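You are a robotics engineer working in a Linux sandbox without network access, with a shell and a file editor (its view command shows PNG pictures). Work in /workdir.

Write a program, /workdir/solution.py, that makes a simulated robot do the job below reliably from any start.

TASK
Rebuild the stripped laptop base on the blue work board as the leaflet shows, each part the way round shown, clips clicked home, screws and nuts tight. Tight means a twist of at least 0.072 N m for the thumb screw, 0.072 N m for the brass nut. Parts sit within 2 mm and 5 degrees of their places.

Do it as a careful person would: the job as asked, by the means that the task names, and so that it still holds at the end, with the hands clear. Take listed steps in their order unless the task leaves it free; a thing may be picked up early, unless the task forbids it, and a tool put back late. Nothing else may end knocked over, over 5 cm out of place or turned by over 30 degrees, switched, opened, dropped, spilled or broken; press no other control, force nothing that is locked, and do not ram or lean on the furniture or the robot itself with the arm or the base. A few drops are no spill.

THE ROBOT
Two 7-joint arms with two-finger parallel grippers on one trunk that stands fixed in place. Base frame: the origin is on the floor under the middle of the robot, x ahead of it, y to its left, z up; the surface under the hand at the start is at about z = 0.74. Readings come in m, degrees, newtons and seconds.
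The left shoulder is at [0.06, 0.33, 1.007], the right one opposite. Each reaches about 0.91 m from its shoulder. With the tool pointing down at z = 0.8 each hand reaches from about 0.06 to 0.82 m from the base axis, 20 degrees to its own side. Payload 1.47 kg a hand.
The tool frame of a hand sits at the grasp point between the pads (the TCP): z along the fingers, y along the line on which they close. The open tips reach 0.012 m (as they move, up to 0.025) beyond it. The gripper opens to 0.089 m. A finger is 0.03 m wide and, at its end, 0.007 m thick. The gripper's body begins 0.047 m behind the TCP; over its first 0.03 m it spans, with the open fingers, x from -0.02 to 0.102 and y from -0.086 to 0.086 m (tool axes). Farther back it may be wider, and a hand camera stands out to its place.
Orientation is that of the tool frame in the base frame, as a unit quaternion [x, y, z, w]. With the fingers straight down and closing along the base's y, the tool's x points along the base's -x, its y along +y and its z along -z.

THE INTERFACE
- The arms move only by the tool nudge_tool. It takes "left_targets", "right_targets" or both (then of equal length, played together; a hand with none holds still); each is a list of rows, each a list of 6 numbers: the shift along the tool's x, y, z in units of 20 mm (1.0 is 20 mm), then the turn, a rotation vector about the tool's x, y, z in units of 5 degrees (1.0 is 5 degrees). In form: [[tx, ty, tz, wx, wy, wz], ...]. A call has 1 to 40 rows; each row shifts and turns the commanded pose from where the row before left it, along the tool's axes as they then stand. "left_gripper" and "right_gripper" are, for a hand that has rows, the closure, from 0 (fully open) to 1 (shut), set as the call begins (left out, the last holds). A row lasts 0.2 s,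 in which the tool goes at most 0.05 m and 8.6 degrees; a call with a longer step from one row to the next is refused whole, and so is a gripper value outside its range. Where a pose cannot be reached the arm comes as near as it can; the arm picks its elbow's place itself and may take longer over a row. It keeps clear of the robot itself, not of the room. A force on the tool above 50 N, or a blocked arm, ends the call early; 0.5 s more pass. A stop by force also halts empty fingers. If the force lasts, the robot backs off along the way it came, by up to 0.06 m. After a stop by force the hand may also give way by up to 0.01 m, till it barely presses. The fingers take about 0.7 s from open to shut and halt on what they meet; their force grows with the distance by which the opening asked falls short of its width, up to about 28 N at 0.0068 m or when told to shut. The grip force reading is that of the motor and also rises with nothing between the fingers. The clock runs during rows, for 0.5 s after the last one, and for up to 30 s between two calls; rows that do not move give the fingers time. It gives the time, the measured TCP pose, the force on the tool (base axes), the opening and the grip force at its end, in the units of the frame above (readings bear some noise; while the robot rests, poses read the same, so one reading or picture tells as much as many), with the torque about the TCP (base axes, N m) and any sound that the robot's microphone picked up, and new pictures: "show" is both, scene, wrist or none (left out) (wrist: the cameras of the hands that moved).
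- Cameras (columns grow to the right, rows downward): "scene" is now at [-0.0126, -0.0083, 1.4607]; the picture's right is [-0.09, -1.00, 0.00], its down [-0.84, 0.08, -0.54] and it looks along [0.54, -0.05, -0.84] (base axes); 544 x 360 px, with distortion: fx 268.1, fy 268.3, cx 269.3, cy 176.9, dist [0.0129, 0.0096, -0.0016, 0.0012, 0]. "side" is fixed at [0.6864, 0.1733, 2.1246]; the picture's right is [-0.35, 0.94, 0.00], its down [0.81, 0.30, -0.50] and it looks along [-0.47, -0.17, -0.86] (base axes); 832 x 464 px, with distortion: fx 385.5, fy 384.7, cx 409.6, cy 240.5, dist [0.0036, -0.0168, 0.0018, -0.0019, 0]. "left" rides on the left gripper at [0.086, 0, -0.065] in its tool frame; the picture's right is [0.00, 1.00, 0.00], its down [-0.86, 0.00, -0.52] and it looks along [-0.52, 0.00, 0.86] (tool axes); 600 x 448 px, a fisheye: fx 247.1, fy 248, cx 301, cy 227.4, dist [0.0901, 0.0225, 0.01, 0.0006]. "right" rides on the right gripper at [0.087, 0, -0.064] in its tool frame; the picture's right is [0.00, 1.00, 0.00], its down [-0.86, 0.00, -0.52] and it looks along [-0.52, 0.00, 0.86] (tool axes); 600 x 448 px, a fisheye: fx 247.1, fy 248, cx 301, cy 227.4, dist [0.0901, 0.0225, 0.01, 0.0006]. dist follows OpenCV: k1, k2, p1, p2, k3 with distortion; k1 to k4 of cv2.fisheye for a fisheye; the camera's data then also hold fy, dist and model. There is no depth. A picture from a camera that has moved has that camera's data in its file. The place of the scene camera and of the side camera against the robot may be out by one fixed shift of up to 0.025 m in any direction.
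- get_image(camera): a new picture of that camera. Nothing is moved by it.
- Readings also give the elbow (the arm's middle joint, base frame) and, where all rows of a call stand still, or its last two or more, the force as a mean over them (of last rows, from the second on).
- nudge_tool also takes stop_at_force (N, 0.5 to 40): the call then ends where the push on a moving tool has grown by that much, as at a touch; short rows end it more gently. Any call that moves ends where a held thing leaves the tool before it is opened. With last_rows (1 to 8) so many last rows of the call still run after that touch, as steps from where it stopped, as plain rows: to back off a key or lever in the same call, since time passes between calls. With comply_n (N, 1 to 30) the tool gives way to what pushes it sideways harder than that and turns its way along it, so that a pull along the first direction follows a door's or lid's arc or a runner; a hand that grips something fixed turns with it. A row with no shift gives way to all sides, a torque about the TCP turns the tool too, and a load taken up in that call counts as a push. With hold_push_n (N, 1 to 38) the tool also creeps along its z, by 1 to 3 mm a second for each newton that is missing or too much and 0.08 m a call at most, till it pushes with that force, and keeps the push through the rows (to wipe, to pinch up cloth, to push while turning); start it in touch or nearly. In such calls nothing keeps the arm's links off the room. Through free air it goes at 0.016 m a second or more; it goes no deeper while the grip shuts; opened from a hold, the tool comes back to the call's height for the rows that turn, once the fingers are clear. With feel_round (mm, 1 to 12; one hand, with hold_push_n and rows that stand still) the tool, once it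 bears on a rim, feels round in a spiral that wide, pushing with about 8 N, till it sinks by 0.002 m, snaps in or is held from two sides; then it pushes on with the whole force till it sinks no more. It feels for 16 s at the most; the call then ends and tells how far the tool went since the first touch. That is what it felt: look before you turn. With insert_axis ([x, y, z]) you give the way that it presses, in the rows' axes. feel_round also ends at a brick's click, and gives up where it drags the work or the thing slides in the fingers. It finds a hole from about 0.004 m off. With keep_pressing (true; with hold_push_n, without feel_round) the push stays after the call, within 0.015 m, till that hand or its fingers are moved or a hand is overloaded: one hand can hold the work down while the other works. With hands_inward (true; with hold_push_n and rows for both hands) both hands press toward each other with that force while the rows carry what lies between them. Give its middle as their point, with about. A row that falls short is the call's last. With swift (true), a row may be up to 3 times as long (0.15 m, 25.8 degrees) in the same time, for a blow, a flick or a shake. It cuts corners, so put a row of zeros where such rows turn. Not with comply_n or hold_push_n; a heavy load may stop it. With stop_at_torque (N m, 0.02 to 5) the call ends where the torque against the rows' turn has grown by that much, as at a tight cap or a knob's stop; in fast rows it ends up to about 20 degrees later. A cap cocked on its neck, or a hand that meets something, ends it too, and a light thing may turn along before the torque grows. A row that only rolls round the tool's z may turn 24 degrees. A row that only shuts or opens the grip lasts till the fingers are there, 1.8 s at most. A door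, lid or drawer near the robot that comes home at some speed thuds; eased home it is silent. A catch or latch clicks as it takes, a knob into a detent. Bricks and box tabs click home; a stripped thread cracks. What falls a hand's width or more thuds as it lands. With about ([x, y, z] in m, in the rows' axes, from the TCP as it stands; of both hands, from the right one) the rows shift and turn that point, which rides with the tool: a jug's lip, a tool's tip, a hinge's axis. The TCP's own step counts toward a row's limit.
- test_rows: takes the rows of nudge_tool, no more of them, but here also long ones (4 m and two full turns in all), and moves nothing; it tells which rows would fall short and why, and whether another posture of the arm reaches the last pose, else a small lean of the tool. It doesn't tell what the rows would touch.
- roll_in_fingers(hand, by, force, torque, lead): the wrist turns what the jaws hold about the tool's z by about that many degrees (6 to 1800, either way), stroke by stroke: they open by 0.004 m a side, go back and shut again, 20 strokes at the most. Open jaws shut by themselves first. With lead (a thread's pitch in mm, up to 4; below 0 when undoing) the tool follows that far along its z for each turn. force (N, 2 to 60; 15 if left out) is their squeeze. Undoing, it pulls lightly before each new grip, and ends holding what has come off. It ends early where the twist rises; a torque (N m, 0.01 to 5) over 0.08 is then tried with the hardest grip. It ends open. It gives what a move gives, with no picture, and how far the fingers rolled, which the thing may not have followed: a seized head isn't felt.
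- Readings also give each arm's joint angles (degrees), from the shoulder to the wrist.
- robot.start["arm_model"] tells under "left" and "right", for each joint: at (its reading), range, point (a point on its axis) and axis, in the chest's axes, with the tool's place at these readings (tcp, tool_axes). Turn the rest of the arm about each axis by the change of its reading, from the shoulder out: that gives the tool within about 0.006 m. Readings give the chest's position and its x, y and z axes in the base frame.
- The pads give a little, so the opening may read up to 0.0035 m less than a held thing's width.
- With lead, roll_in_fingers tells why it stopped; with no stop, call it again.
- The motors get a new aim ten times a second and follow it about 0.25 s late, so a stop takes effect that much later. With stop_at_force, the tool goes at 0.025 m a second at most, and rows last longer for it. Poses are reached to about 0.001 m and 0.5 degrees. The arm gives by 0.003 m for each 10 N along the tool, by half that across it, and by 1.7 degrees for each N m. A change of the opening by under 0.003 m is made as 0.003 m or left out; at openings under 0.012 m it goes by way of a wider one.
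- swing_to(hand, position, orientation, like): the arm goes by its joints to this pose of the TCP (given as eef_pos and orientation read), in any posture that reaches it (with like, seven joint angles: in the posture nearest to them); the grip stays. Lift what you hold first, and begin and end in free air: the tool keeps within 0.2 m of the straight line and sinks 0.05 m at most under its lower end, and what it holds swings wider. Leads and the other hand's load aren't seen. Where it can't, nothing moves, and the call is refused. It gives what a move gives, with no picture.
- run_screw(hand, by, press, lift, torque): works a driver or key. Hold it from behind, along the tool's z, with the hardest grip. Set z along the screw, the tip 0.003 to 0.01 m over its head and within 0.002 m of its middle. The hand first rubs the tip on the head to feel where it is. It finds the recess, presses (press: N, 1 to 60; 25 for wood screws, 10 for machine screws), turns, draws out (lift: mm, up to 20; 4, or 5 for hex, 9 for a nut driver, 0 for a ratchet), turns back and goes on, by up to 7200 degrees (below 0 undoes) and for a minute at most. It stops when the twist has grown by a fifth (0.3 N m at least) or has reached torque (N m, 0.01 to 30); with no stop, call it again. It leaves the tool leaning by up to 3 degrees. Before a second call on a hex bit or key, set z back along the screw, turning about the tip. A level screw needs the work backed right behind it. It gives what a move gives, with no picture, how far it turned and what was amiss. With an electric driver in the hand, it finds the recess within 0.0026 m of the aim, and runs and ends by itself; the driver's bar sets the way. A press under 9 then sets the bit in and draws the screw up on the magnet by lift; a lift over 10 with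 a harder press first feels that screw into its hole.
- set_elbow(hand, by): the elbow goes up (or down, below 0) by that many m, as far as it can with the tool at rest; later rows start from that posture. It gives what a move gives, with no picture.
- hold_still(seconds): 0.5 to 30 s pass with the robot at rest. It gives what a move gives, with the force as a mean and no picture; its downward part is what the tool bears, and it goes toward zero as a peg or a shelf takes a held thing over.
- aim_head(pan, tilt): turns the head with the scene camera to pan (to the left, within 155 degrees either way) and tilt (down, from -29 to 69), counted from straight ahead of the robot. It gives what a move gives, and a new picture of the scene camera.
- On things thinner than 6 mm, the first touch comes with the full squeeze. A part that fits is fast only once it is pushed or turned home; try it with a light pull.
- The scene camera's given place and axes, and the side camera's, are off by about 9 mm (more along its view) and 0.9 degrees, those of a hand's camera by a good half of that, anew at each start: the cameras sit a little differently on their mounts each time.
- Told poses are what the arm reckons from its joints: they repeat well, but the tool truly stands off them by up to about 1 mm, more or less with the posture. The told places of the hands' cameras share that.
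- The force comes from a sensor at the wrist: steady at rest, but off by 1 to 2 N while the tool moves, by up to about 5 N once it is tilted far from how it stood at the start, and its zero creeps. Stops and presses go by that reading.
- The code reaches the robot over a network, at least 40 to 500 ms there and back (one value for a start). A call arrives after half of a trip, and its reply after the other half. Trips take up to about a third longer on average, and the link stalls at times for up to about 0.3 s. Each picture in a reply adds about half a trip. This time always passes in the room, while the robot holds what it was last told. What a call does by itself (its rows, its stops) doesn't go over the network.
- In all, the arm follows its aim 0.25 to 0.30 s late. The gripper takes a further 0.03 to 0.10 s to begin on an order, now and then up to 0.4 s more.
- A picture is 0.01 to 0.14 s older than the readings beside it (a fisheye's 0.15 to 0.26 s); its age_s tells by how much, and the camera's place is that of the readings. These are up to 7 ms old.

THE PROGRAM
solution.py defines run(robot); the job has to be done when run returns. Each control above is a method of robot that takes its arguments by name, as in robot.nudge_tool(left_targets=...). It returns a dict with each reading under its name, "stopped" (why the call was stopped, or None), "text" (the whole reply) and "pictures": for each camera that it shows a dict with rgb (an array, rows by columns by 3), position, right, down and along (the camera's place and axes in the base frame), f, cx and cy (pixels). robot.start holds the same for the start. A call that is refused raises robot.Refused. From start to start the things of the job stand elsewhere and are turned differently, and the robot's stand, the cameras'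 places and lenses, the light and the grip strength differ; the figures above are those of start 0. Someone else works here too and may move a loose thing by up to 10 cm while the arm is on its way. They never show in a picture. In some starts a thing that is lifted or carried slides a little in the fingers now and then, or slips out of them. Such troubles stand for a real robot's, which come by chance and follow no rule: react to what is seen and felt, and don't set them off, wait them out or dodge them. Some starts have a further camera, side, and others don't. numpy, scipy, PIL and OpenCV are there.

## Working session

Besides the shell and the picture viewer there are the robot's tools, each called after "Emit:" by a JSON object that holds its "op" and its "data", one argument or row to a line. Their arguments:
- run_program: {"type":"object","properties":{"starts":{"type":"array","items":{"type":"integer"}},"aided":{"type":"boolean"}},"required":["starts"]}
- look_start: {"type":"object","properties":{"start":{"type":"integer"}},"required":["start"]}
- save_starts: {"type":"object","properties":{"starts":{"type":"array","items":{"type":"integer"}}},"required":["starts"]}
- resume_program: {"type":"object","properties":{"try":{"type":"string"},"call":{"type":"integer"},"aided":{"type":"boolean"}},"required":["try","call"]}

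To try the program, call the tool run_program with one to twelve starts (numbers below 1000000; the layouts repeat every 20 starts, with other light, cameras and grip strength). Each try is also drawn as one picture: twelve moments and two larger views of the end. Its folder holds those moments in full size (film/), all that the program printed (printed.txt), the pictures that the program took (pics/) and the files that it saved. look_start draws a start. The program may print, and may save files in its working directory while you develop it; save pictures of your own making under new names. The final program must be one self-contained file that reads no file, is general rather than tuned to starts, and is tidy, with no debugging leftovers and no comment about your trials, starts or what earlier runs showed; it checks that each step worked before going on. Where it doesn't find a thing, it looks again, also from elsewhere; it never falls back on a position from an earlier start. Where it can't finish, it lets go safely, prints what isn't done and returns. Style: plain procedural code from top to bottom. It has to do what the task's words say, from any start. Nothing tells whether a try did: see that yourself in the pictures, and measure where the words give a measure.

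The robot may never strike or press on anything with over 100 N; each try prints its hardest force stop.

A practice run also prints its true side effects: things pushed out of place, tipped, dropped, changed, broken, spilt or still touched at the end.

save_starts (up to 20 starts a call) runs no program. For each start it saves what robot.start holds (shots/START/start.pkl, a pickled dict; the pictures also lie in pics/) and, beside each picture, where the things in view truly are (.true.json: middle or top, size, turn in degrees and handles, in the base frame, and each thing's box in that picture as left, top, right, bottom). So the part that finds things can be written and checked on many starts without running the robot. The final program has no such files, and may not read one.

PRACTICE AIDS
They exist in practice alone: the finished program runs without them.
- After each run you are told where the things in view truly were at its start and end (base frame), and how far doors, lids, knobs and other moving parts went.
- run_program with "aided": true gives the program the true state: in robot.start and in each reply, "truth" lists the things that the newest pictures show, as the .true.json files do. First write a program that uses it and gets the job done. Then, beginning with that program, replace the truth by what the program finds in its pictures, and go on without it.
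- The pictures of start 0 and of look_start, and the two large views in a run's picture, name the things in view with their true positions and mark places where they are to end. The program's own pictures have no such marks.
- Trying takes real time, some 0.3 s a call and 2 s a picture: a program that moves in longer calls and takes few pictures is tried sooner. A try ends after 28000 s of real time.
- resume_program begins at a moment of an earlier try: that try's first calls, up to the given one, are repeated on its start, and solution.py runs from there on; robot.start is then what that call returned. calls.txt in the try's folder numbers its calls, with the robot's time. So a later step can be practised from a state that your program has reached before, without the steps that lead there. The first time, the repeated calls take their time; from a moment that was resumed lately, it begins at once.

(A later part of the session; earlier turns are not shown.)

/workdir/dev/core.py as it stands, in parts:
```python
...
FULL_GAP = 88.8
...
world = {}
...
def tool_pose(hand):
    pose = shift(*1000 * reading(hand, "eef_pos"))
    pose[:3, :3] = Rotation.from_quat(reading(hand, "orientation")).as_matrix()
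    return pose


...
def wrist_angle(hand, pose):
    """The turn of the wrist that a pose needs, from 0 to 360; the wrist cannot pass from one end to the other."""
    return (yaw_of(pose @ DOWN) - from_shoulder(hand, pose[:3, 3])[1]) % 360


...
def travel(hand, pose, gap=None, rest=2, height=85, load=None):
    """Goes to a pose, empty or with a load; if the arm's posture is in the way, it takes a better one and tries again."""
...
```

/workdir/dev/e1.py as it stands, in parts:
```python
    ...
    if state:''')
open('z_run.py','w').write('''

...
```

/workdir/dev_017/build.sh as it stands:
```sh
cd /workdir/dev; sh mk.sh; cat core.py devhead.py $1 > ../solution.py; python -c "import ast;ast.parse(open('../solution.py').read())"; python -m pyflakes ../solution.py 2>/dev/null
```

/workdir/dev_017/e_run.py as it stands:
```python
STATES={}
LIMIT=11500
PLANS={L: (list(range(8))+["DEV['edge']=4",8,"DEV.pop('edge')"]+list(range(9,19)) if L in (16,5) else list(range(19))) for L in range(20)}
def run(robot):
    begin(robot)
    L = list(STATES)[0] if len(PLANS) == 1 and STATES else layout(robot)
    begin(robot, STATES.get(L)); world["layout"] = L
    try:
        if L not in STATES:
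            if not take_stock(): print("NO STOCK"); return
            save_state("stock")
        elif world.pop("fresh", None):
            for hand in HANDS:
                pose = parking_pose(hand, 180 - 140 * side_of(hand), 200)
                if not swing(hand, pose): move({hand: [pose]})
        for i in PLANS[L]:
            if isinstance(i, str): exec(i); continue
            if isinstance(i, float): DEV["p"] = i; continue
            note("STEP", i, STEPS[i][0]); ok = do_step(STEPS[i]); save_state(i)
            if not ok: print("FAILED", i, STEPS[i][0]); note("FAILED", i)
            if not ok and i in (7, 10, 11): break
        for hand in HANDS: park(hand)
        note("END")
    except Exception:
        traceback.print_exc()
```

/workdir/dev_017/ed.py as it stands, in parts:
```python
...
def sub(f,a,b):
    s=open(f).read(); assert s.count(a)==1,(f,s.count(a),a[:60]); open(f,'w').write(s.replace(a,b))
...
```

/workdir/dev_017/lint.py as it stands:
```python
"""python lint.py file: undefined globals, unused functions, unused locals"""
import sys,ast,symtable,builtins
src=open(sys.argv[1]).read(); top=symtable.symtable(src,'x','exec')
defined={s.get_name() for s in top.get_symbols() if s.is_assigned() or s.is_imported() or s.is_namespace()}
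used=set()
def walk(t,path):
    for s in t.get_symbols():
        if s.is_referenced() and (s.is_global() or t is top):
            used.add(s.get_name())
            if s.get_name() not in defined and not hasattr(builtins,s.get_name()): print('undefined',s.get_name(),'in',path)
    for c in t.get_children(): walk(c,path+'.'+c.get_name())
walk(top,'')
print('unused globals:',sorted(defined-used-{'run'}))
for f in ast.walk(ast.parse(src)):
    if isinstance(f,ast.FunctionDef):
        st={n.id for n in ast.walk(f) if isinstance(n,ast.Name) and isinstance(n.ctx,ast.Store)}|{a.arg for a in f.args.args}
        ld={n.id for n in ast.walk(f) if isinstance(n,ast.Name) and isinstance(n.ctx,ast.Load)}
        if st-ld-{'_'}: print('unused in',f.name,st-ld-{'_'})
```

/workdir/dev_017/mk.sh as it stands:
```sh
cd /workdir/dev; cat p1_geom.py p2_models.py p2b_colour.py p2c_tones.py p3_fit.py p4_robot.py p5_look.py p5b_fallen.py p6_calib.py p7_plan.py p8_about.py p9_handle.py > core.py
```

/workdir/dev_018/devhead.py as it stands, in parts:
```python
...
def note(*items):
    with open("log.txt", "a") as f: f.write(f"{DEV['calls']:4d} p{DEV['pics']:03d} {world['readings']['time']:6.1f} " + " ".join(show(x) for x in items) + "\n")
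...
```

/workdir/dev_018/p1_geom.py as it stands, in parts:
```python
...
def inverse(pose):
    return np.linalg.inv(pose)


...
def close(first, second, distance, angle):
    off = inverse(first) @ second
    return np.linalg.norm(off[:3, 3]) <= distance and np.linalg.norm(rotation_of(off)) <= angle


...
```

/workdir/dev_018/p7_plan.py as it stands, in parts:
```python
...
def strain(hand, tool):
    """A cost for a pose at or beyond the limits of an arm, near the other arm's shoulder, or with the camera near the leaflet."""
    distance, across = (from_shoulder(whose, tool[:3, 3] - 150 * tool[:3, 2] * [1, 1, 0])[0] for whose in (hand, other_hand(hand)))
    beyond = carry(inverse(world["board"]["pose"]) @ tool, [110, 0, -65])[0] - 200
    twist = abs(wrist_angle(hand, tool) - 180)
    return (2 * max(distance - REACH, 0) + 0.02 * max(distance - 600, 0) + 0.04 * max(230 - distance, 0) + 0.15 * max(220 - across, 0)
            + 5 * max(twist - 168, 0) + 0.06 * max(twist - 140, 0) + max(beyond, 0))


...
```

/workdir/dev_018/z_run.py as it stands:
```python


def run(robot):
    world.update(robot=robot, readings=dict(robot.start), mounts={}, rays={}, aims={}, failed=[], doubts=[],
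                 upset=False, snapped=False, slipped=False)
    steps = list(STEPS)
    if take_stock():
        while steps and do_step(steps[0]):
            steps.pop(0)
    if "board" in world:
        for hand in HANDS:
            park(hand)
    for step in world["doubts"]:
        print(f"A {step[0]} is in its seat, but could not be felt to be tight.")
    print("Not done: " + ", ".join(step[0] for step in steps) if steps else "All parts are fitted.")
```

```bash
cd /workdir/dev; cat p9_handle.py
```

```text
# ---------------------------------------------------------------- taking things

def look_at(hand, thing):
    return account_for([look(hand)], thing)[0]


def above(hand, thing, tool, back=70):
    """A pose with the camera close over a thing, or less far back, and the wrist turned as nearly as can be like the given tool's."""
    height = max(corners_of(SHAPES[thing["name"]], thing["pose"])[:, 2].max(), level_of_board() + 15) + 42
    over = shift(*centre_of(thing)[:2], height) @ turn("z", yaw_of(tool @ DOWN)) @ DOWN
    poses = {angle: over @ turn("z", angle) @ shift(-back, 0, 0) for angle in range(-120, 121, 30)}

    def cost(angle):
        pose = poses[angle]
        return math.dist(pose[:3, 3], within_reach(hand, pose)[:3, 3]) + abs(angle) / 3 + 5 * max(abs(wrist_angle(hand, pose) - 180) - 168, 0)

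    return clear_of_things(within_reach(hand, poses[min(poses, key=cost)]), FULL_GAP, 10)


def look_round(hand, thing):
    """Pictures of a small thing from all sides."""
    views, wrists = [], (35, 130, 230, 325)
    for wrist in wrists if present_wrist_angle(hand) < 180 else wrists[::-1]:
        pose = upright(hand, middle_of(thing["name"], thing["pose"]) + [0, 0, 48], wrist)
        travel(hand, clear_of_things(within_reach(hand, pose), FULL_GAP, 12), height=62)
        views.append(look_at(hand, thing))
    return views


def credible(sighting, allowance):
    """Whether a close look shows a thing well enough; among the many shapes inside the base that takes more."""
    x, y, _ = carry(inverse(world["base"]["pose"]), middle_of(sighting["name"], sighting["pose"]))
    return sighting["rating"] + allowance > (1.6 if abs(x) < 105 and abs(y) < 150 else 0.6)


def size_up(thing, hand, tool):
    """Takes first pictures of a thing: one from above, and more if it has fallen or is in doubt. Returns them, or None if it isn't there."""
    views = []
    park(other_hand(hand))
    for back in (70, 5) if thing["fallen"] else (70,):
        travel(hand, above(hand, thing, tool, back), FULL_GAP)
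        views.append(look_at(hand, thing))
    sighting = examine(thing, views)
    if thing["name"] in ("jack", "nut", "speaker") and credible(sighting, 0) and (sighting["rating"] < 3.5 or tilt_of(sighting["pose"]) > 30):
        thing.update(sighting)
        views += look_round(hand, thing)
        sighting = examine(thing, views)
    if not credible(sighting, 0.8 * (len(views) > 2)):
        return None
    thing.update(sighting)
    return views


def stand_over(thing, seat, hand, views):
    """Brings a hand right over a thing, with a look at each stop. Returns the plan, or None if the thing isn't there any more."""
    name = thing["name"]
    for moves in range(4):
        plan = plan_grasp(thing, seat, [hand])
        if plan is None:
            return None
        ready = clear_of_things(plan["tool"] @ shift(0, 0, -22), plan["gap"] + 25, 4)
        note("plan", plan["hand"], plan["purpose"], plan["held"], plan["gap"], plan["cost"], plan["grounded"], plan["crowded"])
        if moves and close(ready, tool_pose(hand), 8, 12):
            break
        travel(hand, ready, min(plan["gap"] + 25, FULL_GAP), height=62)
        if moves < 3:
            views.append(look_at(hand, thing))
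            sighting = examine(thing, views)
            if not credible(sighting, 0.8) or agreement_with(name, sighting["pose"], views[-1]) < 0.25 and not thing.get("doubted"):
                return None
            thing.update(sighting)
    move({hand: [ready @ shift(0, 0, 3)]}, {hand: plan["gap"]}, stride=4, rest=1)
    return plan


def approach(thing, seat):
    """Looks closely at a thing till the better hand stands right over it, ready to take it. Returns the plan, or None."""
    hand = min(HANDS, key=lambda hand: strain(hand, upright(hand, centre_of(thing), 180)))
    plan = plan_grasp(thing, seat, HANDS)
    for doubted in (False, True):
        hand, tool = (plan["hand"], plan["tool"]) if plan else (hand, upright(hand, centre_of(thing), 180))
        views = size_up(thing, hand, tool)
        if views is None:
            return None
        plan = plan_grasp(thing, seat, HANDS)
        mine = plan if plan is None or plan["hand"] == hand else plan_grasp(thing, seat, [hand])
        if plan and (doubted or mine["cost"] < plan["cost"] + 10):
            thing["doubted"] = doubted
            if ready := stand_over(thing, seat, hand, views):
                return ready
        note("AGAIN")
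        thing["fallen"] = True
    return None


def holds(plan):
    return max(plan["width"] - 3, 0.8) < gap_of(plan["hand"]) < plan["width"] + 2 and not world["slipped"]


def seen_in_hand(thing, grip, view):
    """The pose in the tool's frame at which a view shows a held thing, and how well it agrees."""
    view = {**view, "blockers": view["blockers"][:1]}
    pose, agreement = fit(SHAPES[thing["name"]], view["tool"] @ grip, [view], [2, 0.5, 1.5, 1, 3, 1], (6, 3, 2, 1.5), view["tool"])
    return inverse(view["tool"]) @ pose, agreement


def surface_of(thing, grip, view):
    """Points on a held thing, in its own frame, and the tones that a view shows there."""
    pose = view["tool"] @ grip
    rows, columns, _, distances = covered(SHAPES[thing["name"]], pose, view, 2, view["blockers"][:1])
    points = carry(view["pose"], world["rays"][view["camera"]][rows, columns] * distances[:, None])
    return carry(inverse(pose), points), view["tones"][rows, columns]


def unlikeness(surface, grip, view):
    """How little a view shows a held thing's surface where a grip puts it: from 0, just alike, to 1, unrelated."""
    points = carry(view["tool"] @ grip, surface[0])
    seen = in_sight(view, points)
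    if seen.sum() < 0.3 * len(seen) + 5:
        return 1.0
    now, before = sample(view["tones"], project(view, points[seen])[None])[0], surface[1][seen]
    return 1 - float(unit((now - now.mean(0)).ravel()) @ unit((before - before.mean(0)).ravel()))


def lower_round(thing, plan):
    """Lowers the open fingers round a thing. Tells whether they got there.

    Beside a thing that is thin or low they feel for the ground, and beside the heat sink's pipe for its plate."""
    beyond = 4 if thing["name"] == "heat sink" else 2.5 * plan["grounded"]
    short = advance(plan["hand"], plan["tool"] @ shift(0, 0, beyond), 4, 4) - beyond
    note("down", short, (inverse(plan["tool"]) @ tool_pose(plan["hand"]))[:3, 3], gap_of(plan["hand"]), reading(plan["hand"], "force"))
    arrived = short < max(beyond - 0.5, 2)
    if arrived and beyond and short > 0.7 - beyond:
        plan["tool"] = plan["tool"] @ shift(0, 0, -short)
    return arrived


def shut(thing, plan):
    """Shuts the fingers on a thing; on the ground they press down meanwhile, so that they don't ride up over its edge."""
    hand, start, presses = plan["hand"], aim_of(plan["hand"]), plan["grounded"] and thing["name"] in LIGHTLY_HELD
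    world["slipped"] = False
    if presses:
        move({hand: [pushed(hand, start, 1.5)]})
        note("preload", reading(hand, "force"))
    for squeeze in (2, 8) if thing["name"] in LIGHTLY_HELD else (8,):
        set_gap(hand, max(plan["width"] - squeeze, 0))
    if presses:
        note("pinched", gap_of(hand), (tool_pose(hand) - start)[:3, 3], reading(hand, "force"))
        move({hand: [start]})


def take(thing, plan):
    """Takes hold of a thing, and notes how it sits in the hand. Tells whether it holds."""
    hand = plan["hand"]
    if lower_round(thing, plan):
        shut(thing, plan)
        error = inverse(tool_pose(hand)) @ plan["tool"]
        note("shut", error, gap_of(hand), reading(hand, "force"), reading(hand, "grasp_force"))
        if holds(plan):
            view = look(hand)
            plan["grip"] = shift(error[0, 3], 0, error[2, 3]) @ turn("y", rotation_of(error)[1]) @ inverse(plan["held"])
            plan["seen"] = seen_in_hand(thing, plan["grip"], view)[0]
            plan["surface"] = surface_of(thing, plan["seen"], view)
            note("in hand", (plan["seen"] - plan["grip"])[:3, 3], rotation_of(plan["seen"] @ inverse(plan["grip"])))
            thing.update(pose=plan["pose"], guessed=False, fumbles=0)
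            world["snapped"] = False
            return True
        set_gap(hand, plan["gap"])
    world["failed"].append((plan["tool"], plan["gap"]))
    thing.update(misses=thing["misses"] + (0.3 if thing["rating"] > 3 else 1), fumbles=thing["fumbles"] + 1, fallen=True)
    world["upset"] = True
    withdraw(hand, 30)
    return False


def drag(thing, hand):
    """Drags a thing that the fingers can't get round a little way, under their tips."""
    tool, way = plan_drag(thing, hand)
    travel(hand, clear_of_things(tool @ shift(0, 0, -8), 0, 2), 0, height=62)
    if move({hand: [tool @ shift(0, 0, 6)]}, stride=2, stop_at_force=3)["stopped"]:
        start = pushed(hand, aim_of(hand), 1.5)
        move({hand: [start]})
        note("drag", (start - tool)[2, 3], way, reading(hand, "force"))
        move({hand: [shift(*way) @ start]}, stride=2, hold_push_n=5, stop_at_force=14)
        note("dragged", (aim_of(hand) - start)[:3, 3], reading(hand, "force"))
        thing["pose"] = shift(*(aim_of(hand) - start)[:3, 3] / 2) @ thing["pose"]
    thing.update(fumbles=0, fallen=True)
    world["failed"] = [(tool, 0)]
    withdraw(hand, 30)


def still_held(thing, plan):
    """Notes where a held thing now is, or where it was lost. Tells whether it is still in the hand."""
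    thing["pose"] = tool_pose(plan["hand"]) @ plan["grip"]
    if not holds(plan):
        note("LOST", thing["name"], thing["pose"], gap_of(plan["hand"]))
        thing["lost"] = world["upset"] = True
    return holds(plan)


def bring(thing, plan, pose):
    """Carries a held thing to a pose of the tool or just above it, or lets it go if it is fast. Tells whether it is still held."""
    hand, start = plan["hand"], aim_of(plan["hand"])
    heaviest = min(reading(hand, "force")[2], 0) - (8 if thing["name"] == "battery" else 3.5)
    stopped = move({hand: [start @ shift(0, 0, -12)]}, stride=4, stop_at_force=12)["stopped"]
    if holds(plan) and (stopped or reading(hand, "force")[2] < heaviest):
        note("FAST", reading(hand, "force"))
        move({hand: [start]}, stride=3)
        thing.update(misses=thing["misses"] + 1, fast=True)
        release(plan)
        return False
    if still_held(thing, plan):
        travel(hand, pose, load=(thing, plan))
    return still_held(thing, plan)


def release(plan):
    set_gap(plan["hand"], min(plan["width"] + 4.5, FULL_GAP))
    withdraw(plan["hand"], 24, 2)


def lay_down(thing, plan, seat):
    """Lays a held thing on a free part of the board. A flat one that is held on edge is leaned, so that it topples face up."""
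    name, hand = thing["name"], plan["hand"]
    place = free_place(thing, hand, seat)
    lying = laid_flat(name, upright(hand, place, 100 if present_wrist_angle(hand) < 180 else 260) @ plan["grip"])
    if abs(lying[2, 2]) < 0.5 and np.ptp(corners_of(SHAPES[name])[:, 2]) <= OFFERED + 3:
        lying = spin(20 * np.cross(lying[:3, 2], [0, 0, 1])) @ lying
    lying = shift(*(place - middle_of(name, lying))[:2], place[2] - corners_of(SHAPES[name], lying)[:, 2].min()) @ lying
    pose = lying @ inverse(plan["grip"])
    if bring(thing, plan, shift(0, 0, 14) @ pose):
        height = corners_of(SHAPES[name], thing["pose"])[:, 2].min() - place[2]
        move({hand: [shift(0, 0, -height - 0.5) @ aim_of(hand)]}, stride=3, stop_at_force=4)
        note("laid", (tool_pose(hand) - pose)[:3, 3], reading(hand, "force"))
        if still_held(thing, plan):
            thing["fallen"] = True
            release(plan)


def hand_over(thing, plan, seat):
    """Turns a held thing's top toward the other hand, which takes it from there. Returns that hand's plan, or None."""
    name, giver, taker = thing["name"], plan["hand"], other_hand(plan["hand"])
    inverted = plan["grip"][2, 2] > 0.5
    beside = min((on_board(-30, y, 72) for y in (235, -235)), key=lambda point: abs(point[1]))
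    place, yaw, lean, across = ([430, 0, level_of_board() + 190], 90, 90, [1, 0, 0]) if inverted else (beside, -90, -35, [0, 0, -1])
    if not bring(thing, plan, shift(*place) @ turn("z", yaw * side_of(giver)) @ DOWN @ turn("y", lean)):
        return None
    held = frame([0, 0, 0], [0, 0, -1], plan["grip"][:3, :3].T @ across)
    corners = corners_of(SHAPES[name], inverse(held))
    top = corners[corners[:, 2] < corners[:, 2].min() + TAKEN]
    width, views, (x, y, _) = np.ptp(top[:, 1]), [], (top.min(0) + top.max(0)) / 2
    if np.ptp(corners[:, 2]) < OFFERED:
        x = 2 * x - (inverse(held) @ plan["held"])[0, 3]
    held = held @ shift(x, y, top[:, 2].min() + TAKEN - tip_length(width - 1))
    posture = [15, 14, 0, 140, 98, 85, -154] if inverted else [40, 35, -25, 105, 85, 60, -130]
    swing(taker, thing["pose"] @ held @ shift(-45, 0, -90), posture)
    for x, z in ((-45, -30), (0, -22)):
        travel(taker, thing["pose"] @ held @ shift(x, 0, z), min(width + 33, FULL_GAP))
        views.append(look(taker))
        thing["pose"], agreement = fit(SHAPES[name], thing["pose"], views, [3, 3, 3, 1, 1, 0.01], (9, 5, 3, 1.5), thing["pose"],
                                       [(fingers(gap_of(giver), 0.6), tool_pose(giver))])
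        note("offered", (inverse(tool_pose(giver)) @ thing["pose"] - plan["grip"])[:3, 3], agreement, inverse(thing["pose"] @ held) @ tool_pose(taker))
    direct = name in THREADED and best_turn(name, taker, seat, held, 315)[0] < 25
    taking = {"hand": taker, "pose": thing["pose"], "held": held, "tool": thing["pose"] @ held, "width": width, "gap": width + 8,
              "grounded": False, "purpose": "put" if direct else "move"}
    move({taker: [taking["tool"] @ shift(0, 0, -15)]}, {taker: taking["gap"]}, stride=4, rest=1)
    if agreement > 0.25 and holds(plan) and not (name == "screw" and shows_other_end(thing["pose"], views)) and take(thing, taking):
        set_gap(giver, min(plan["width"] + 10, FULL_GAP))
        aside = shift(*-10 * thing["pose"][:3, 2]) @ aim_of(giver)
        move({giver: [aside, aside @ shift(0, 0, -50)]}, stride=15)
        park(giver)
        unwind(taker)
        thing["upended"] = False
        return taking
    park(taker)
    lay_down(thing, plan, seat)
    return None


# ---------------------------------------------------------------- fitting parts

PATIENCE = 1000  # seconds for one part


def refit_host(step, views, extra=()):
    """Fits the base or the mainboard to views from near a seat, and lets all that is fitted follow."""
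    host = host_of(step)
    blockers = [(SHAPES[t["name"]], t["pose"]) for t in built() if t is not host and t is not world["base"]]
    pose, agreement = fit(SHAPES[host["name"]], host["pose"], views, [2, 2, 0.6, 0.15, 0.15, 0.6], (6, 3, 2, 1.5), blockers=blockers + list(extra))
    note("host", host["name"], (pose @ shift(*step[2]))[:3, 3] - seat_of(step)[:3, 3], rotation_of(inverse(host["pose"]) @ pose), agreement)
    if agreement > 0.3:
< truncated lines 292-308 >
..."])[:3, 3], rotation_of(seen @ inverse(plan["grip"])), agreement)
        if agreement > 0.3:
            plan["grip"] = seen


def start_thread(hand):
    """Turns a screw or nut that stands on its thread by most of a turn. Tells whether it then holds against a light pull."""
    start = aim_of(hand)
    down = pushed(hand, start, 2.5)
    play({hand: [start] + [down @ turn("z", angle) for angle in np.arange(0, present_wrist_angle(hand) - 40, 15)]}, stop_at_torque=0.15)
    note("turned", inverse(start) @ tool_pose(hand), reading(hand, "force"), reading(hand, "moment"))
    end = shift(*(start - down)[:3, 3]) @ aim_of(hand)
    move({hand: [end @ shift(0, 0, -2.5)]}, stride=2.5, rest=2)
    pull = -reading(hand, "force")[2]
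    note("pulled", inverse(start) @ tool_pose(hand), reading(hand, "force"))
    move({hand: [end]})
    return pull > 1.2


def put(thing, step, plan):
    """Brings a held part on to its seat and lets it go there. Tells whether it did."""
    name, hand = thing["name"], plan["hand"]
    entry, force, landing = ENTRIES[name]
    wrist = 315 if name in THREADED else present_wrist_angle(hand)
    turned = turn("z", best_turn(name, hand, seat_of(step), inverse(plan["grip"]), wrist)[1])

    def goal(height):
        return shift(0, 0, height) @ seat_of(step) @ turned @ inverse(plan["grip"])

    def offset():
        return inverse(seat_of(step) @ turned) @ tool_pose(hand) @ plan["grip"]

    for attempt in range(2):
        if not bring(thing, plan, within_reach(hand, goal(entry + 9) @ shift(-50, 0, 0))):
            return False
        views = [look(hand)]
        move({hand: skimming(goal(entry + 7), thing, plan) + [goal(entry + 7)]}, stride=25, rest=2)
        if not still_held(thing, plan):
            return False
        views.append(look(hand))
        follow_slip(thing, plan, views[-1], attempt > 0 or name == "mainboard")
        for view in views:
            view["blockers"].append((SHAPES[name], view["tool"] @ plan["grip"]))
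        refit_host(step, views)
        move({hand: [goal(entry + 3), goal(-4)]}, stride=1.5, stop_at_force=force)
        note("touch", offset(), reading(hand, "force"), reading(hand, "moment"), gap_of(hand))
        if (offset()[2, 3] > landing or attempt and name in THREADED) and holds(plan) and name not in LIGHTLY_HELD:
            stay(hand, 3, hold_push_n=force + 1, feel_round=2.5)
            note("felt", offset(), reading(hand, "force"))
            stay(hand, 3, hold_push_n=1)
            note("eased", offset(), reading(hand, "force"))
        landed = offset()[2, 3] <= landing or world["snapped"]
        thing["fast"] = name in THREADED and landed and holds(plan) and start_thread(hand)
        if not holds(plan) or landed and (name not in THREADED or thing["fast"]):
            release(plan)
            thing["pose"] = seat_of(step) @ turned
            return True
    thing["upended"] = name == "nut" and landed
    lay_down(thing, plan, seat_of(step))
    return False


def seated(thing, step, height=None):
    """Whether a part lies in its seat, or so near that pressing or screwing brings it home."""
    name, error = thing["name"], inverse(seat_of(step)) @ thing["pose"]
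    twist = 0 if name in ROUND else wrap(yaw_of(error), 180 if name in TURNS else 360)
    height = height or (4.5 if name in THREADED else 3.5 if name in PRESSES else 2)
    return (math.hypot(*error[:2, 3]) <= (2 if name in CLIPPED else 1.6) and -3 < error[2, 3] <= height
            and abs(twist) <= 3.5 and tilt_of(error) <= 7)


def inspect(thing, step, hand):
    """Looks from two sides at a part under the hand, and notes its pose. Tells whether the pictures show it clearly."""
    name, views = thing["name"], [look_at(hand, thing)]
    travel(hand, above(hand, thing, upright(hand, thing["pose"][:3, 3], easy_wrist(hand))), FULL_GAP, height=62)
    views.append(look_at(hand, thing))
    refit_host(step, views, [(SHAPES[name], thing["pose"])])
    sighting = rated(name, thing["pose"], views, [2, 2, 2, 2, 2, 3], (8, 4, 2, 1.5))
    note("CHECK", name, inverse(seat_of(step)) @ sighting["pose"], sighting["agreement"], sighting["rating"], true_place(name, sighting["pose"]))
    if sighting["agreement"] < 0.3 or sighting["rating"] < 1 or reversed_in(name, sighting["pose"], views):
        return False
    thing["pose"] = sighting["pose"]
    return True


def over_seat(step, hand, bearing, gap, height):
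    """The pose with the fingertips at a height over a seat and closing along a bearing, the easier way round."""
    poses = [seat_of(step) @ shift(0, 0, height + tip_length(gap)) @ turn("z", bearing + 90 + flip) @ DOWN for flip in (0, 180)]
    return min(poses, key=lambda pose: effort(hand, pose))


def press(step, hand, stages):
    """Presses a part down with the fingertips, harder at each stage of force and stride, till it snaps in."""
    bearing, gap, top = PRESSES[step[0]]
    pose = over_seat(step, hand, bearing, gap, top)
    start = pushed(hand, pose, -4)
    travel(hand, start @ shift(0, 0, -6), gap, 3, 62)
    for force, stride in stages:
        if not world["snapped"]:
            move({hand: [start, pushed(hand, pose, 36)]}, stride=stride, stop_at_force=force)
            note("pressed", force, (tool_pose(hand) - pose)[:3, 3], reading(hand, "force"))
    withdraw(hand, 24, 2)


def run_down(hand, point, strokes):
    """Turns a screw or nut between the fingertips by long strokes of the wrist, till it resists. Returns how far."""
    turned = 0
    for _ in range(strokes):
        roll(hand, point, 310, 19)
        reply = roll(hand, point, 50, 10, stop_at_torque=0.1)
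        note("stroke", present_wrist_angle(hand), tool_pose(hand)[:3, 3] - point, gap_of(hand), reading(hand, "force"), reading(hand, "moment"))
        turned += 310 - present_wrist_angle(hand)
        if reply["stopped"] or gap_of(hand) < 10.6:
            break
    return turned


def set_round_head(hand, point, wrist, gap, offset=0):
    """Lowers the open fingertips round a screw or nut till they nearly touch what stands beside it. Returns the point reached."""
    travel(hand, upright(hand, point + [0, 0, 18], wrist) @ shift(offset, 0, 0), gap, 3, 62)
    touched = move({hand: [upright(hand, point - [0, 0, 2], wrist) @ shift(offset, 0, 0)]}, stride=2, stop_at_force=3)["stopped"]
    note("set", touched, tool_pose(hand)[2, 3] - point[2], reading(hand, "force"), reading(hand, "joint angles"))
    return np.r_[point[:2], max(tool_pose(hand)[2, 3] + 0.8, point[2] + 0.2) if touched else point[2] + 1]


def free_sweep(hand, point):
    """The offset and the wrist angles of the longest stroke round a point that the edges of the fingertips have room for."""
    wrists, sweeps = np.arange(40, 321, 3), []
    for offset in (9, -9):
        tips = np.array([carry(upright(hand, point, wrist) @ shift(offset, 0, 0), finger_points(10, 16.5, 0)) for wrist in wrists])
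        free = (highest_near(tips, built(), 1) < tips[..., 2] + 0.8).all(1)
        sweeps += [(offset, part) for part in np.split(np.where(free, wrists, 0), np.flatnonzero(np.diff(free)) + 1) if part[0]]
    return max(sweeps, key=lambda sweep: len(sweep[1]), default=(9, wrists[:1]))


def twist_at(hand, offset):
    """The torque with which a screw, offset from the tool's point along its x, resists the fingers."""
    return reading(hand, "moment")[2] + np.cross(offset / 1000 * tool_pose(hand)[:3, 0], reading(hand, "force"))[2]


def tighten_by_edges(step, hand):
    """Tightens a screw that has a tall neighbour, by short strokes with the edges of the fingertips. Tells whether it is tight.

    A tight screw stops a stroke early, or the fingers slip round it and stay twisted. If they climb off it, the strokes get shorter."""
    head, point, resisted = seat_of(step)[:3, 3] + [0, 0, 5 + tip_length(12)], None, []
    offset, wrists = free_sweep(hand, head)
    note("sweep", offset, wrists[0], wrists[-1])
    while len(wrists) > 9 and len(resisted) < 36 and sum(resisted[-7:]) < 5:
        if point is None:
            point = set_round_head(hand, head, np.median(wrists), 16.5, offset)
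        roll(hand, point, wrists[-1], 16.5, offset)
        world["aims"].pop(hand)
        untwisted = twist_at(hand, offset)
        note("back", present_wrist_angle(hand), reading(hand, "force"), reading(hand, "moment"))
        stopped = "torque grew" in roll(hand, point, wrists[0], 4, offset, stop_at_torque=0.12)["text"]
        note("edge", wrists[-1] - present_wrist_angle(hand), (tool_pose(hand) @ shift(-offset, 0, 0))[:3, 3] - point, gap_of(hand), reading(hand, "force"), reading(hand, "moment"))
        if gap_of(hand) < 10.6:
            let_go_of_head(hand)
            point, wrists = None, wrists[3:-3]
        elif stopped:
            resisted.append(wrists[-1] - present_wrist_angle(hand) < 40)
        else:
            resisted.append(len(resisted) > 13 and twist_at(hand, offset) > untwisted + 0.055)
    return sum(resisted) >= 3


def tighten_by_rolling(hand, point):
    """Turns a screw or nut till it is tight, and tries that once more from another side. Tells whether it is.

    If it resists too soon, the fingertips may have caught on something beside it, and they go a little higher."""
    turned, stops, doubts = 0, 0, 2
    for wrist in (200, 150) * 3:
        if not stops:
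            turned += run_down(hand, point, 8 if turned < 700 else 2)
        roll(hand, point, wrist, 19)
        text = ask("roll_in_fingers", hand=hand, by=120, force=25, torque=0.12, lead=0.05)["text"]
        note("rolled", turned, tool_pose(hand)[:3, 3] - point, gap_of(hand), reading(hand, "force"), reading(hand, "joint angles"))
        rolled = re.search(r"fingers rolled: (-?[\d.]+)", text)
        stops = (2 if stops and float(rolled[1]) < 30 else 1) if rolled and "twist" in text else 0
        if stops and turned < 700 and doubts:
            point, stops, doubts = point + [0, 0, 0.4], 0, doubts - 1
        if stops == 2 or "nothing" in text:
            break
    return stops == 2


def tighten(step, hand):
    """Screws home a screw or nut that stands on its thread. Tells whether it is tight."""
    seat = seat_of(step)
    swept = carry(seat, [(*point, 0) for radius in (12, 18, 24) for point in arc(0, 0, radius, 0, 355, 72)])
    height = max(heights_under(swept, built()).max() - seat[2, 3], 4)
    point = set_round_head(hand, seat[:3, 3] + [0, 0, height + tip_length(12)], easy_wrist(hand), 19)
    if height > 6.6:
        run_down(hand, point, 3)
        let_go_of_head(hand)
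        tight = tighten_by_edges(step, hand)
    else:
        tight = tighten_by_rolling(hand, point)
    let_go_of_head(hand)
    return tight


def let_go_of_head(hand):
    set_gap(hand, 16.5)
    withdraw(hand, 20)


def screw_home(thing, step, hand, fast):
    """Tightens a screw or nut, if need be once more with the nearer hand. Tells whether it is tight, or else still in its seat."""
    nearer = min(HANDS, key=lambda hand: from_shoulder(hand, seat_of(step)[:3, 3])[0])
    for hand in (hand, nearer):
        if tighten(step, hand):
            return True
        note("NOT TIGHT")
        park(other_hand(nearer))
        travel(nearer, above(nearer, thing, upright(nearer, centre_of(thing), 180), 5), FULL_GAP)
        if not (inspect(thing, step, nearer) and seated(thing, step) or fast):
            return False
    world["doubts"].append(step)
    return True


def secure(thing, step, hand):
    """Looks whether a part is in its seat, and presses or screws it home. Tells whether it is home."""
    name, fast = thing["name"], thing.pop("fast", False)
    if not (fast and name in THREADED or inspect(thing, step, hand) and seated(thing, step)):
        return False
    if name in THREADED:
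        return screw_home(thing, step, hand, fast)
    if name in CLIPPED:
        if not world["snapped"]:
            press(step, hand, ((26, 3), (38, 2), (40, 4)))
        thing["loose_in_seat"] = not (world["snapped"] or fast and seated(thing, step, 1))
    elif name in PRESSES and not seated(thing, step, 1):
        press(step, hand, ((8, 2),))
        thing["loose_in_seat"] = not (inspect(thing, step, hand) and seated(thing, step, 1.6))
    return not thing.get("loose_in_seat")


def in_seat(thing, step):
    """Whether a part that is found at its seat needs no more than pressing or screwing home."""
    loose = thing.pop("loose_in_seat", False)
    thing["fast"] = thing.get("fast") and math.dist(thing["pose"][:2, 3], seat_of(step)[:2, 3]) < 5
    return thing["fast"] or seated(thing, step) and not loose


def next_part(step, leads):
    """The loose part for a step: the nearest to its seat, unless that has often been missed. None if there is none.

    While fewer parts of the kind are known than are needed, it takes up one of the leads."""
    def loose():
        return [thing for thing in world["things"] if thing["name"] == step[0] and not thing.get("fitted")]

    needed = sum(later[0] == step[0] for later in STEPS[STEPS.index(step):])
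    if sum(thing["misses"] < 3 for thing in loose()) < needed:
        world["things"] += [{**lead, "guessed": True, "fallen": True} for lead in itertools.islice(leads, 1)]
    return min(loose(), key=lambda thing: math.dist(thing["pose"][:2, 3], seat_of(step)[:2, 3]) + 1000 * (thing["misses"] // 3), default=None)


def move_part(thing, step, plan):
    """Takes a part, and puts it on its seat or where it is better had. Returns the hand that seated it, or None."""
    if thing["name"] in DRAGGED and thing["rating"] > 2.5 and thing["fumbles"] >= 2 - plan["crowded"]:
        drag(thing, plan["hand"])
        return None
    if not take(thing, plan):
        return None
    if plan["purpose"] == "hand over":
        plan = hand_over(thing, plan, seat_of(step))
    if plan and plan["purpose"] == "move":
        lay_down(thing, plan, seat_of(step))
    elif plan and put(thing, step, plan):
        return plan["hand"]
    return None


def do_step(step):
    """Finds a part and fits it, beginning anew from wherever it lies if something goes wrong. Tells whether it did."""
    name, before = step[0], overview(min(HANDS, key=lambda hand: math.dist(tool_pose(hand)[:3, 3], on_board(0, 0, 0))))
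    leads, deadline = look_for(name, seat_of(step)[:3, 3], before), world["readings"]["time"] + PATIENCE
    world.update(snapped=False, upset=False, failed=[])
    while world["readings"]["time"] < deadline:
        thing = next_part(step, leads)
        if thing is None:
            return False
        plan = approach(thing, seat_of(step))
        hand = plan and (plan["hand"] if in_seat(thing, step) else move_part(thing, step, plan))
        if hand and secure(thing, step, hand):
            thing["fitted"] = True
            return True
        if plan is None or thing.get("lost"):
            world["things"] = all_but(thing)
            if not thing.get("guessed"):
                leads = look_for(name, centre_of(thing), before)
        thing["fallen"] = True
    return False
```

```bash
cd /workdir/dev; cat p4_robot.py; cat e_run.py | cut -c1-200; grep -n "def begin" -A14 devhead.py | cut -c1-220
```

```text
# ---------------------------------------------------------------- moving the hands

HANDS = ("left", "right")
DOWN = np.diag([-1.0, 1.0, -1.0, 1.0])
FULL_GAP = 88.8
REACH = 712.0

world = {}


def ask(control, **arguments):
    """Makes a call and keeps its readings. A call that is refused counts as stopped."""
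    try:
        reply = getattr(world["robot"], control)(**arguments)
    except world["robot"].Refused as refusal:
        reply = {**world["robot"].hold_still(seconds=0.5), "stopped": "refused", "text": f"stopped: {refusal}"}
    world["readings"].update(reply)
    world["snapped"] |= bool(re.search("heard:.*(snap|click)", reply["text"]))
    world["slipped"] |= "left the tool" in reply["text"]
    world["aims"].pop(arguments.get("hand"), None)
    return reply


def side_of(hand):
    return 1 if hand == "left" else -1


def other_hand(hand):
    return HANDS[1 - HANDS.index(hand)]


def reading(hand, name):
    return np.array(world["readings"][f"{hand}_{name}"], float)


def tool_pose(hand):
    pose = shift(*1000 * reading(hand, "eef_pos"))
    pose[:3, :3] = Rotation.from_quat(reading(hand, "orientation")).as_matrix()
    return pose


def gap_of(hand):
    return 1000 * float(reading(hand, "finger_gap"))


def tip_length(gap):
    """How far the fingertips reach beyond the tool's point; they swing on an arc as they close."""
    return math.sqrt(54.5 ** 2 - (gap / 2 - 8.5) ** 2) - 29


def fingers(gap, margin=0.0):
    """The two fingers as solids in the tool's frame: pad, backing and link."""
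    solids = []
    for half_width, inner, outer, behind, length in ((15, 0, 7, 0, 40), (11, 7, 14, 17, 43), (20, 3, 48, 45, 50)):
        end = tip_length(gap) - behind + margin
        for side in (1, -1):
            y0, y1 = sorted([side * (gap / 2 + inner - margin), side * (gap / 2 + outer + margin)])
            solids.append(box(-half_width - margin, half_width + margin, y0, y1, end - length, end, "black"))
    return solids


def from_shoulder(hand, point):
    """Distance and bearing of a point from a hand's shoulder, seen from above."""
    x, y = np.array(point[:2]) - 1000 * np.array(world["readings"]["arm_model"][hand]["point"][0][:2])
    return math.hypot(x, y), math.degrees(math.atan2(y, x))


def wrist_angle(hand, pose):
    """The turn of the wrist that a pose needs, from 0 to 360; the wrist cannot pass from one end to the other."""
    return (yaw_of(pose @ DOWN) - from_shoulder(hand, pose[:3, 3])[1]) % 360


def present_wrist_angle(hand):
    joint = reading(hand, "joint angles")[6]
    by_joint = 180 + side_of(hand) * joint
    return by_joint + wrap(wrist_angle(hand, tool_pose(hand)) - by_joint)


def upright(hand, point, wrist):
    """The tool pointing down at a point, with the wrist at the given angle."""
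    return shift(*point) @ turn("z", wrist + from_shoulder(hand, point)[1]) @ DOWN


def aim_of(hand):
    """The pose that the motors aim at. Rows count from it, and the tool stands within a millimetre of it."""
    return world["aims"].get(hand, tool_pose(hand))


def aim_after(hand, poses, text):
    """Where the motors aim after a call that was to go through these poses."""
    tool, aim = tool_pose(hand), poses[-1]
    if "row's line" in text:
        row = min(int(re.search(r"stopped in row (\d+)", text)[1]), len(poses) - 1)
        way = unit((poses[row] - poses[row - 1])[:3, 3])
        aim = shift(*way * (way @ (tool - poses[row])[:3, 3])) @ poses[row]
        return aim if close(aim, tool, 2, 2) else tool
    if "stopped" in text or "out of reach" in text:
        return tool
    if np.linalg.norm(reading(hand, "force")) > 3 or not close(poses[-3:][0], aim, 10, 4):
        return aim if close(aim, tool, 6, 4) else tool
    off = inverse(aim) @ tool
    return aim @ shift(*0.25 * off[:3, 3]) @ spin(0.25 * rotation_of(off)) if close(aim, tool, 1.4, 1.5) else tool


def play(poses, **options):
    """One call: each hand goes from its aim, the first of its poses, through the others, one row for each."""
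    for hand, mine in poses.items():
        steps = [inverse(before) @ after for before, after in zip(mine, mine[1:])]
        options[f"{hand}_targets"] = [np.round(np.r_[step[:3, 3] / 20, rotation_of(step) / 5], 6).tolist() for step in steps]
    reply = ask("nudge_tool", **options)
    for hand, mine in poses.items():
        world["aims"][hand] = tool_pose(hand) if "hold_push_n" in options else aim_after(hand, mine, reply["text"])
    return reply


def poses_through(hand, stops, stride):
    """Poses a row apart that lead from a hand's aim through the given stops, turning the way that its wrist allows."""
    poses, wrist = [aim_of(hand)], present_wrist_angle(hand)
    for stop in stops:
        start = poses[-1]
        yaws = [yaw_of(pose @ DOWN) for pose in (start, stop)]
        leans = [rotation_of(turn("z", -yaw) @ pose @ DOWN) for yaw, pose in zip(yaws, (start, stop))]
        sweep = from_shoulder(hand, stop[:3, 3])[1] - from_shoulder(hand, start[:3, 3])[1]
        twist = wrap(yaws[1] - yaws[0])
        if abs(wrist + twist - sweep - 180) > max(192, abs(wrist - 180) + 8):
            twist -= math.copysign(360, wrist + twist - sweep - 180)
        wrist += twist - sweep
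        way = stop[:3, 3] - start[:3, 3]
        count = math.ceil(max(np.linalg.norm(way) / stride, math.hypot(twist, np.linalg.norm(leans[1] - leans[0])) / 8.2, 1))
        for share in np.arange(1, count + 1) / count:
            poses.append(shift(*start[:3, 3] + share * way) @ turn("z", yaws[0] + share * twist)
                         @ spin(leans[0] + share * (leans[1] - leans[0])) @ DOWN)
    return poses


def closure(gap):
    return float(np.clip(1 - gap / FULL_GAP, 0, 1))


def move(paths, gaps=None, stride=45.0, rest=0, **options):
    """Takes each hand through its list of stops, then rests for some rows. Returns the last reply."""
    poses = {hand: poses_through(hand, stops, stride) for hand, stops in paths.items()}
    count = max(len(mine) for mine in poses.values()) + rest
    poses = {hand: mine + mine[-1:] * (count - len(mine)) for hand, mine in poses.items()}
    options.update({f"{hand}_gripper": closure(gap) for hand, gap in (gaps or {}).items()})
    for first in range(0, count - 1, 40):
        reply = play({hand: mine[first:first + 41] for hand, mine in poses.items()}, **options)
        if reply["stopped"] or "out of reach" in reply["text"]:
            break
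    return reply


def stay(hand, rows, **options):
    return play({hand: [aim_of(hand)] * (rows + 1)}, **options)


def set_gap(hand, gap):
    return stay(hand, 1, **{f"{hand}_gripper": closure(gap)})


def advance(hand, pose, force, stride=2.0):
    """Goes toward a pose till it meets a force. Returns how far short of the pose it ended."""
    move({hand: [pose]}, stride=stride, stop_at_force=force)
    return float((pose[:3, 3] - tool_pose(hand)[:3, 3]) @ pose[:3, 2])


def withdraw(hand, distance, rest=0):
    move({hand: [aim_of(hand) @ shift(0, 0, -distance)]}, stride=8, rest=rest)


def pushed(hand, pose, depth):
    """The aim that presses straight down from a pose; under load the arm also gives outward, away from its shoulder."""
    outward = turn("z", from_shoulder(hand, pose[:3, 3])[1])[:3, 0]
    return shift(*-depth * (0.5 * outward + [0, 0, 1])) @ pose


def roll(hand, point, wrist, gap, offset=0, **options):
    """Sets the fingers, then turns the upright tool about a point, offset from it along its x, till the wrist stands at an angle."""
    first = present_wrist_angle(hand)
    angles = np.linspace(first, wrist, 2 + int(abs(wrist - first) / (8 if offset else 23)))
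    poses = [upright(hand, point, angle) @ shift(offset, 0, 0) for angle in angles]
    return play({hand: [aim_of(hand)] * 2 + poses}, **{f"{hand}_gripper": closure(gap)}, **options)


def flipped(hand):
    """Whether the tool points down with the wrist turned over, which leaves it little room to turn."""
    return tilt_of(tool_pose(hand) @ DOWN) < 10 and abs(reading(hand, "joint angles")[4]) > 75


def wound_up(hand):
    """Whether an empty hand points down with the shoulder's joints turned far against each other, near their ends."""
    joints = reading(hand, "joint angles")
    return tilt_of(tool_pose(hand) @ DOWN) < 10 and reading(hand, "grasp_force") < 5 and max(abs(joints[0] - 10), abs(joints[2])) > 100


def swing(hand, pose, like=None):
    """Goes by the joints to a pose in free air, by default with the elbow above the line from shoulder to hand. Tells whether it could."""
    side = side_of(hand)
    like = like or [-side * from_shoulder(hand, pose[:3, 3])[1], 5, 0, 110, 0, 65, side * (wrist_angle(hand, pose) - 180)]
    orientation = Rotation.from_matrix(pose[:3, :3]).as_quat().tolist()
    return ask("swing_to", hand=hand, position=(pose[:3, 3] / 1000).tolist(), orientation=orientation, like=like)["stopped"] != "refused"


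STATES={}
LIMIT=11000
PLANS={L: list(range(19)) for L in range(20)}
def run(robot):
    begin(robot)
    L = list(STATES)[0] if len(PLANS) == 1 and STATES else layout(robot)
    begin(robot, STATES.get(L)); world["layout"] = L
    try:
        if L not in STATES:
            if not take_stock(): print("NO STOCK"); return
            save_state("stock")
        elif world.pop("fresh", None):
            for hand in HANDS:
                pose = parking_pose(hand, 180 - 140 * side_of(hand), 200)
                if not swing(hand, pose): move({hand: [pose]})
        for i in PLANS[L]:
            if isinstance(i, str): exec(i); continue
            if isinstance(i, float): DEV["p"] = i; continue
            note("STEP", i, STEPS[i][0]); ok = do_step(STEPS[i]); save_state(i)
            if not ok: print("FAILED", i, STEPS[i][0]); note("FAILED", i)
            if not ok and i in (7, 10, 11): break
        for hand in HANDS: park(hand)
        note("END")
    except Exception:
        traceback.print_exc()
33:def begin(robot, state=None):
34-    world.update(robot=robot, readings=dict(robot.start), mounts={}, rays={}, aims={}, failed=[], doubts=[], upset=False, snapped=False, slipped=False)
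35-    if state:
36-        state = pickle.loads(zlib.decompress(base64.b64decode(state)))
37-        DEV.update(state.pop("dev"), t0=time.time()); world["readings"].setdefault("arm_model", state.pop("arm_model")); world.update(state)
38-def layout(robot):
39-    things = robot.start.get("truth") or []
40-    things = things["things"] if isinstance(things, dict) else things
41-    seen = [np.array(t["centre"][:2]) * 1000 for t in things]
42-    costs = [sum(min(30, min(math.dist(p, q) for q in SPOTS[L])) for p in seen) for L in range(20)]
43-    note("LAYOUT", int(np.argmin(costs)), np.sort(costs)[:3], len(seen))
44-    return int(np.argmin(costs))
45-SPOTS={0:[(281,273),(312,243),(314,-292),(335,-152),(335,-64),(335,38),(351,-508),(382,252),(410,-315),(418,265),(425,125),(452,357),(485,-466),(487,357),(510,135),(558,-370)],1:[(245,301),(248,181),(269,430),(270,-17
46-_bring = bring
47-def bring(thing, plan, pose):
```

```bash
cd /workdir/dev; cat ed.py; cat p1_geom.py | sed -n 1,200p | grep -n "def close" -A5; python - <<'E'
from ed import *
sub("p7_plan.py", '''    """A cost for a pose at or beyond the limits of an arm, near the other arm's shoulder, or with the camera near the leaflet."""
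''', '''    """A cost for a pose at or beyond the limits of an arm, near the other arm's shoulder, or with the camera near the leaflet."""
    missed = any(whose == hand and close(pose, tool, 30, 25) for whose, pose in world["unreached"])
''')
sub("p7_plan.py", '''    twist = abs(wrist_angle(hand, tool) - 180)
''', '''    twist = abs(wrist_angle(hand, tool) - 180) + 1.5 * max(210 - distance, 0)
''')
sub("p7_plan.py", "0.06 * max(twist - 140, 0) + max(beyond, 0))", "0.06 * max(twist - 140, 0) + max(beyond, 0) + 30 * missed)")
sub("p9_handle.py", '''        travel(hand, ready, min(plan["gap"] + 25, FULL_GAP), height=62)
        if moves < 3:
''', '''        travel(hand, ready, min(plan["gap"] + 25, FULL_GAP), height=62)
        if not close(ready, tool_pose(hand), 6, 4):
            note("UNREACHED", inverse(ready) @ tool_pose(hand))
            world["unreached"].append((hand, plan["tool"]))
        if moves < 3:
''')
sub("p9_handle.py", "world.update(snapped=False, upset=False, failed=[])", "world.update(snapped=False, upset=False, failed=[], unreached=[])")
sub("z_run.py", "failed=[], doubts=[],", "failed=[], unreached=[], doubts=[],")
sub("devhead.py", "failed=[], doubts=[],", "failed=[], unreached=[], doubts=[],")
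E
grep -n "upset" p*.py | cut -c1-170; sed -n 285,312p p9_handle.py
```

```text
import re
def sub(f,a,b):
    s=open(f).read(); assert s.count(a)==1,(f,s.count(a),a[:60]); open(f,'w').write(s.replace(a,b))
def fun(f,name,new):
    s=open(f).read(); i=s.index(f'\ndef {name}(')+1; m=re.search(r'\n\n\n(?=\S)',s[i:]); j=i+m.start() if m else len(s.rstrip())
    open(f,'w').write(s[:i]+new.strip('\n')+s[j:] if new else s[:i]+s[j+3:])
59:def close(first, second, distance, angle):
60-    off = inverse(first) @ second
61-    return np.linalg.norm(off[:3, 3]) <= distance and np.linalg.norm(rotation_of(off)) <= angle
62-
63-
64-def frame(origin, z, x):
p5_look.py:253:    for lie in LIES.get(name, [np.eye(4)]) + FALLEN_LIES.get(name, []) * world["upset"]:
p9_handle.py:174:    world["upset"] = True
p9_handle.py:200:        thing["lost"] = world["upset"] = True
p9_handle.py:590:    world.update(snapped=False, upset=False, failed=[], unreached=[])
PATIENCE = 1000  # seconds for one part


def refit_host(step, views, extra=()):
    """Fits the base or the mainboard to views from near a seat, and lets all that is fitted follow."""
    host = host_of(step)
    blockers = [(SHAPES[t["name"]], t["pose"]) for t in built() if t is not host and t is not world["base"]]
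    pose, agreement = fit(SHAPES[host["name"]], host["pose"], views, [2, 2, 0.6, 0.15, 0.15, 0.6], (6, 3, 2, 1.5), blockers=blockers + list(extra))
    note("host", host["name"], (pose @ shift(*step[2]))[:3, 3] - seat_of(step)[:3, 3], rotation_of(inverse(host["pose"]) @ pose), agreement)
    if agreement > 0.3:
        change = pose @ inverse(host["pose"])
        for thing in built():
            thing["pose"] = change @ thing["pose"]


def follow_slip(thing, plan, view, afresh):
    """Corrects the grip for any slide since the thing was taken; afresh, it goes by this view alone."""
    unmoved = unlikeness(plan["surface"], plan["seen"], view)
    if unmoved > 0.08:
        slides = [seen_in_hand(thing, shift(x, 0, z) @ plan["seen"], view)[0] for x, z in ((0, 0), (0, 3), (0, 6), (0, 9), (5, 0), (-5, 0))]
        seen = min(slides, key=lambda slide: unlikeness(plan["surface"], slide, view))
        note("slip", unmoved, unlikeness(plan["surface"], seen, view), (seen - plan["seen"])[:3, 3], rotation_of(seen @ inverse(plan["seen"])))
        if unlikeness(plan["surface"], seen, view) < 0.6 * unmoved:
            plan.update(grip=seen @ inverse(plan["seen"]) @ plan["grip"], seen=seen)
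    if afresh:
        seen, agreement = seen_in_hand(thing, plan["seen"], view)
        note("afresh", (seen - plan["grip"])[:3, 3], rotation_of(seen @ inverse(plan["grip"])), agreement)
        if agreement > 0.3:
```

```bash
cd /workdir/dev; sh mk.sh; python mkrun.py ALL 11000 && sh build.sh e_run.py; python lint.py ../solution.py; wc ../solution.py; rm -rf ../dev_019; mkdir ../dev_019; cp *.py *.sh ../dev_019/; df -h /workdir | tail -1
```

```text
unused globals: ['TRUE_NAMES', 'fake_flip', 'measure_by_rolling_unused', 'measure_twist', 'pinch_trials', 'show_underside']
  2598  17471 138458 ../solution.py
/dev/vda        252G   14G   68G  17% /
```

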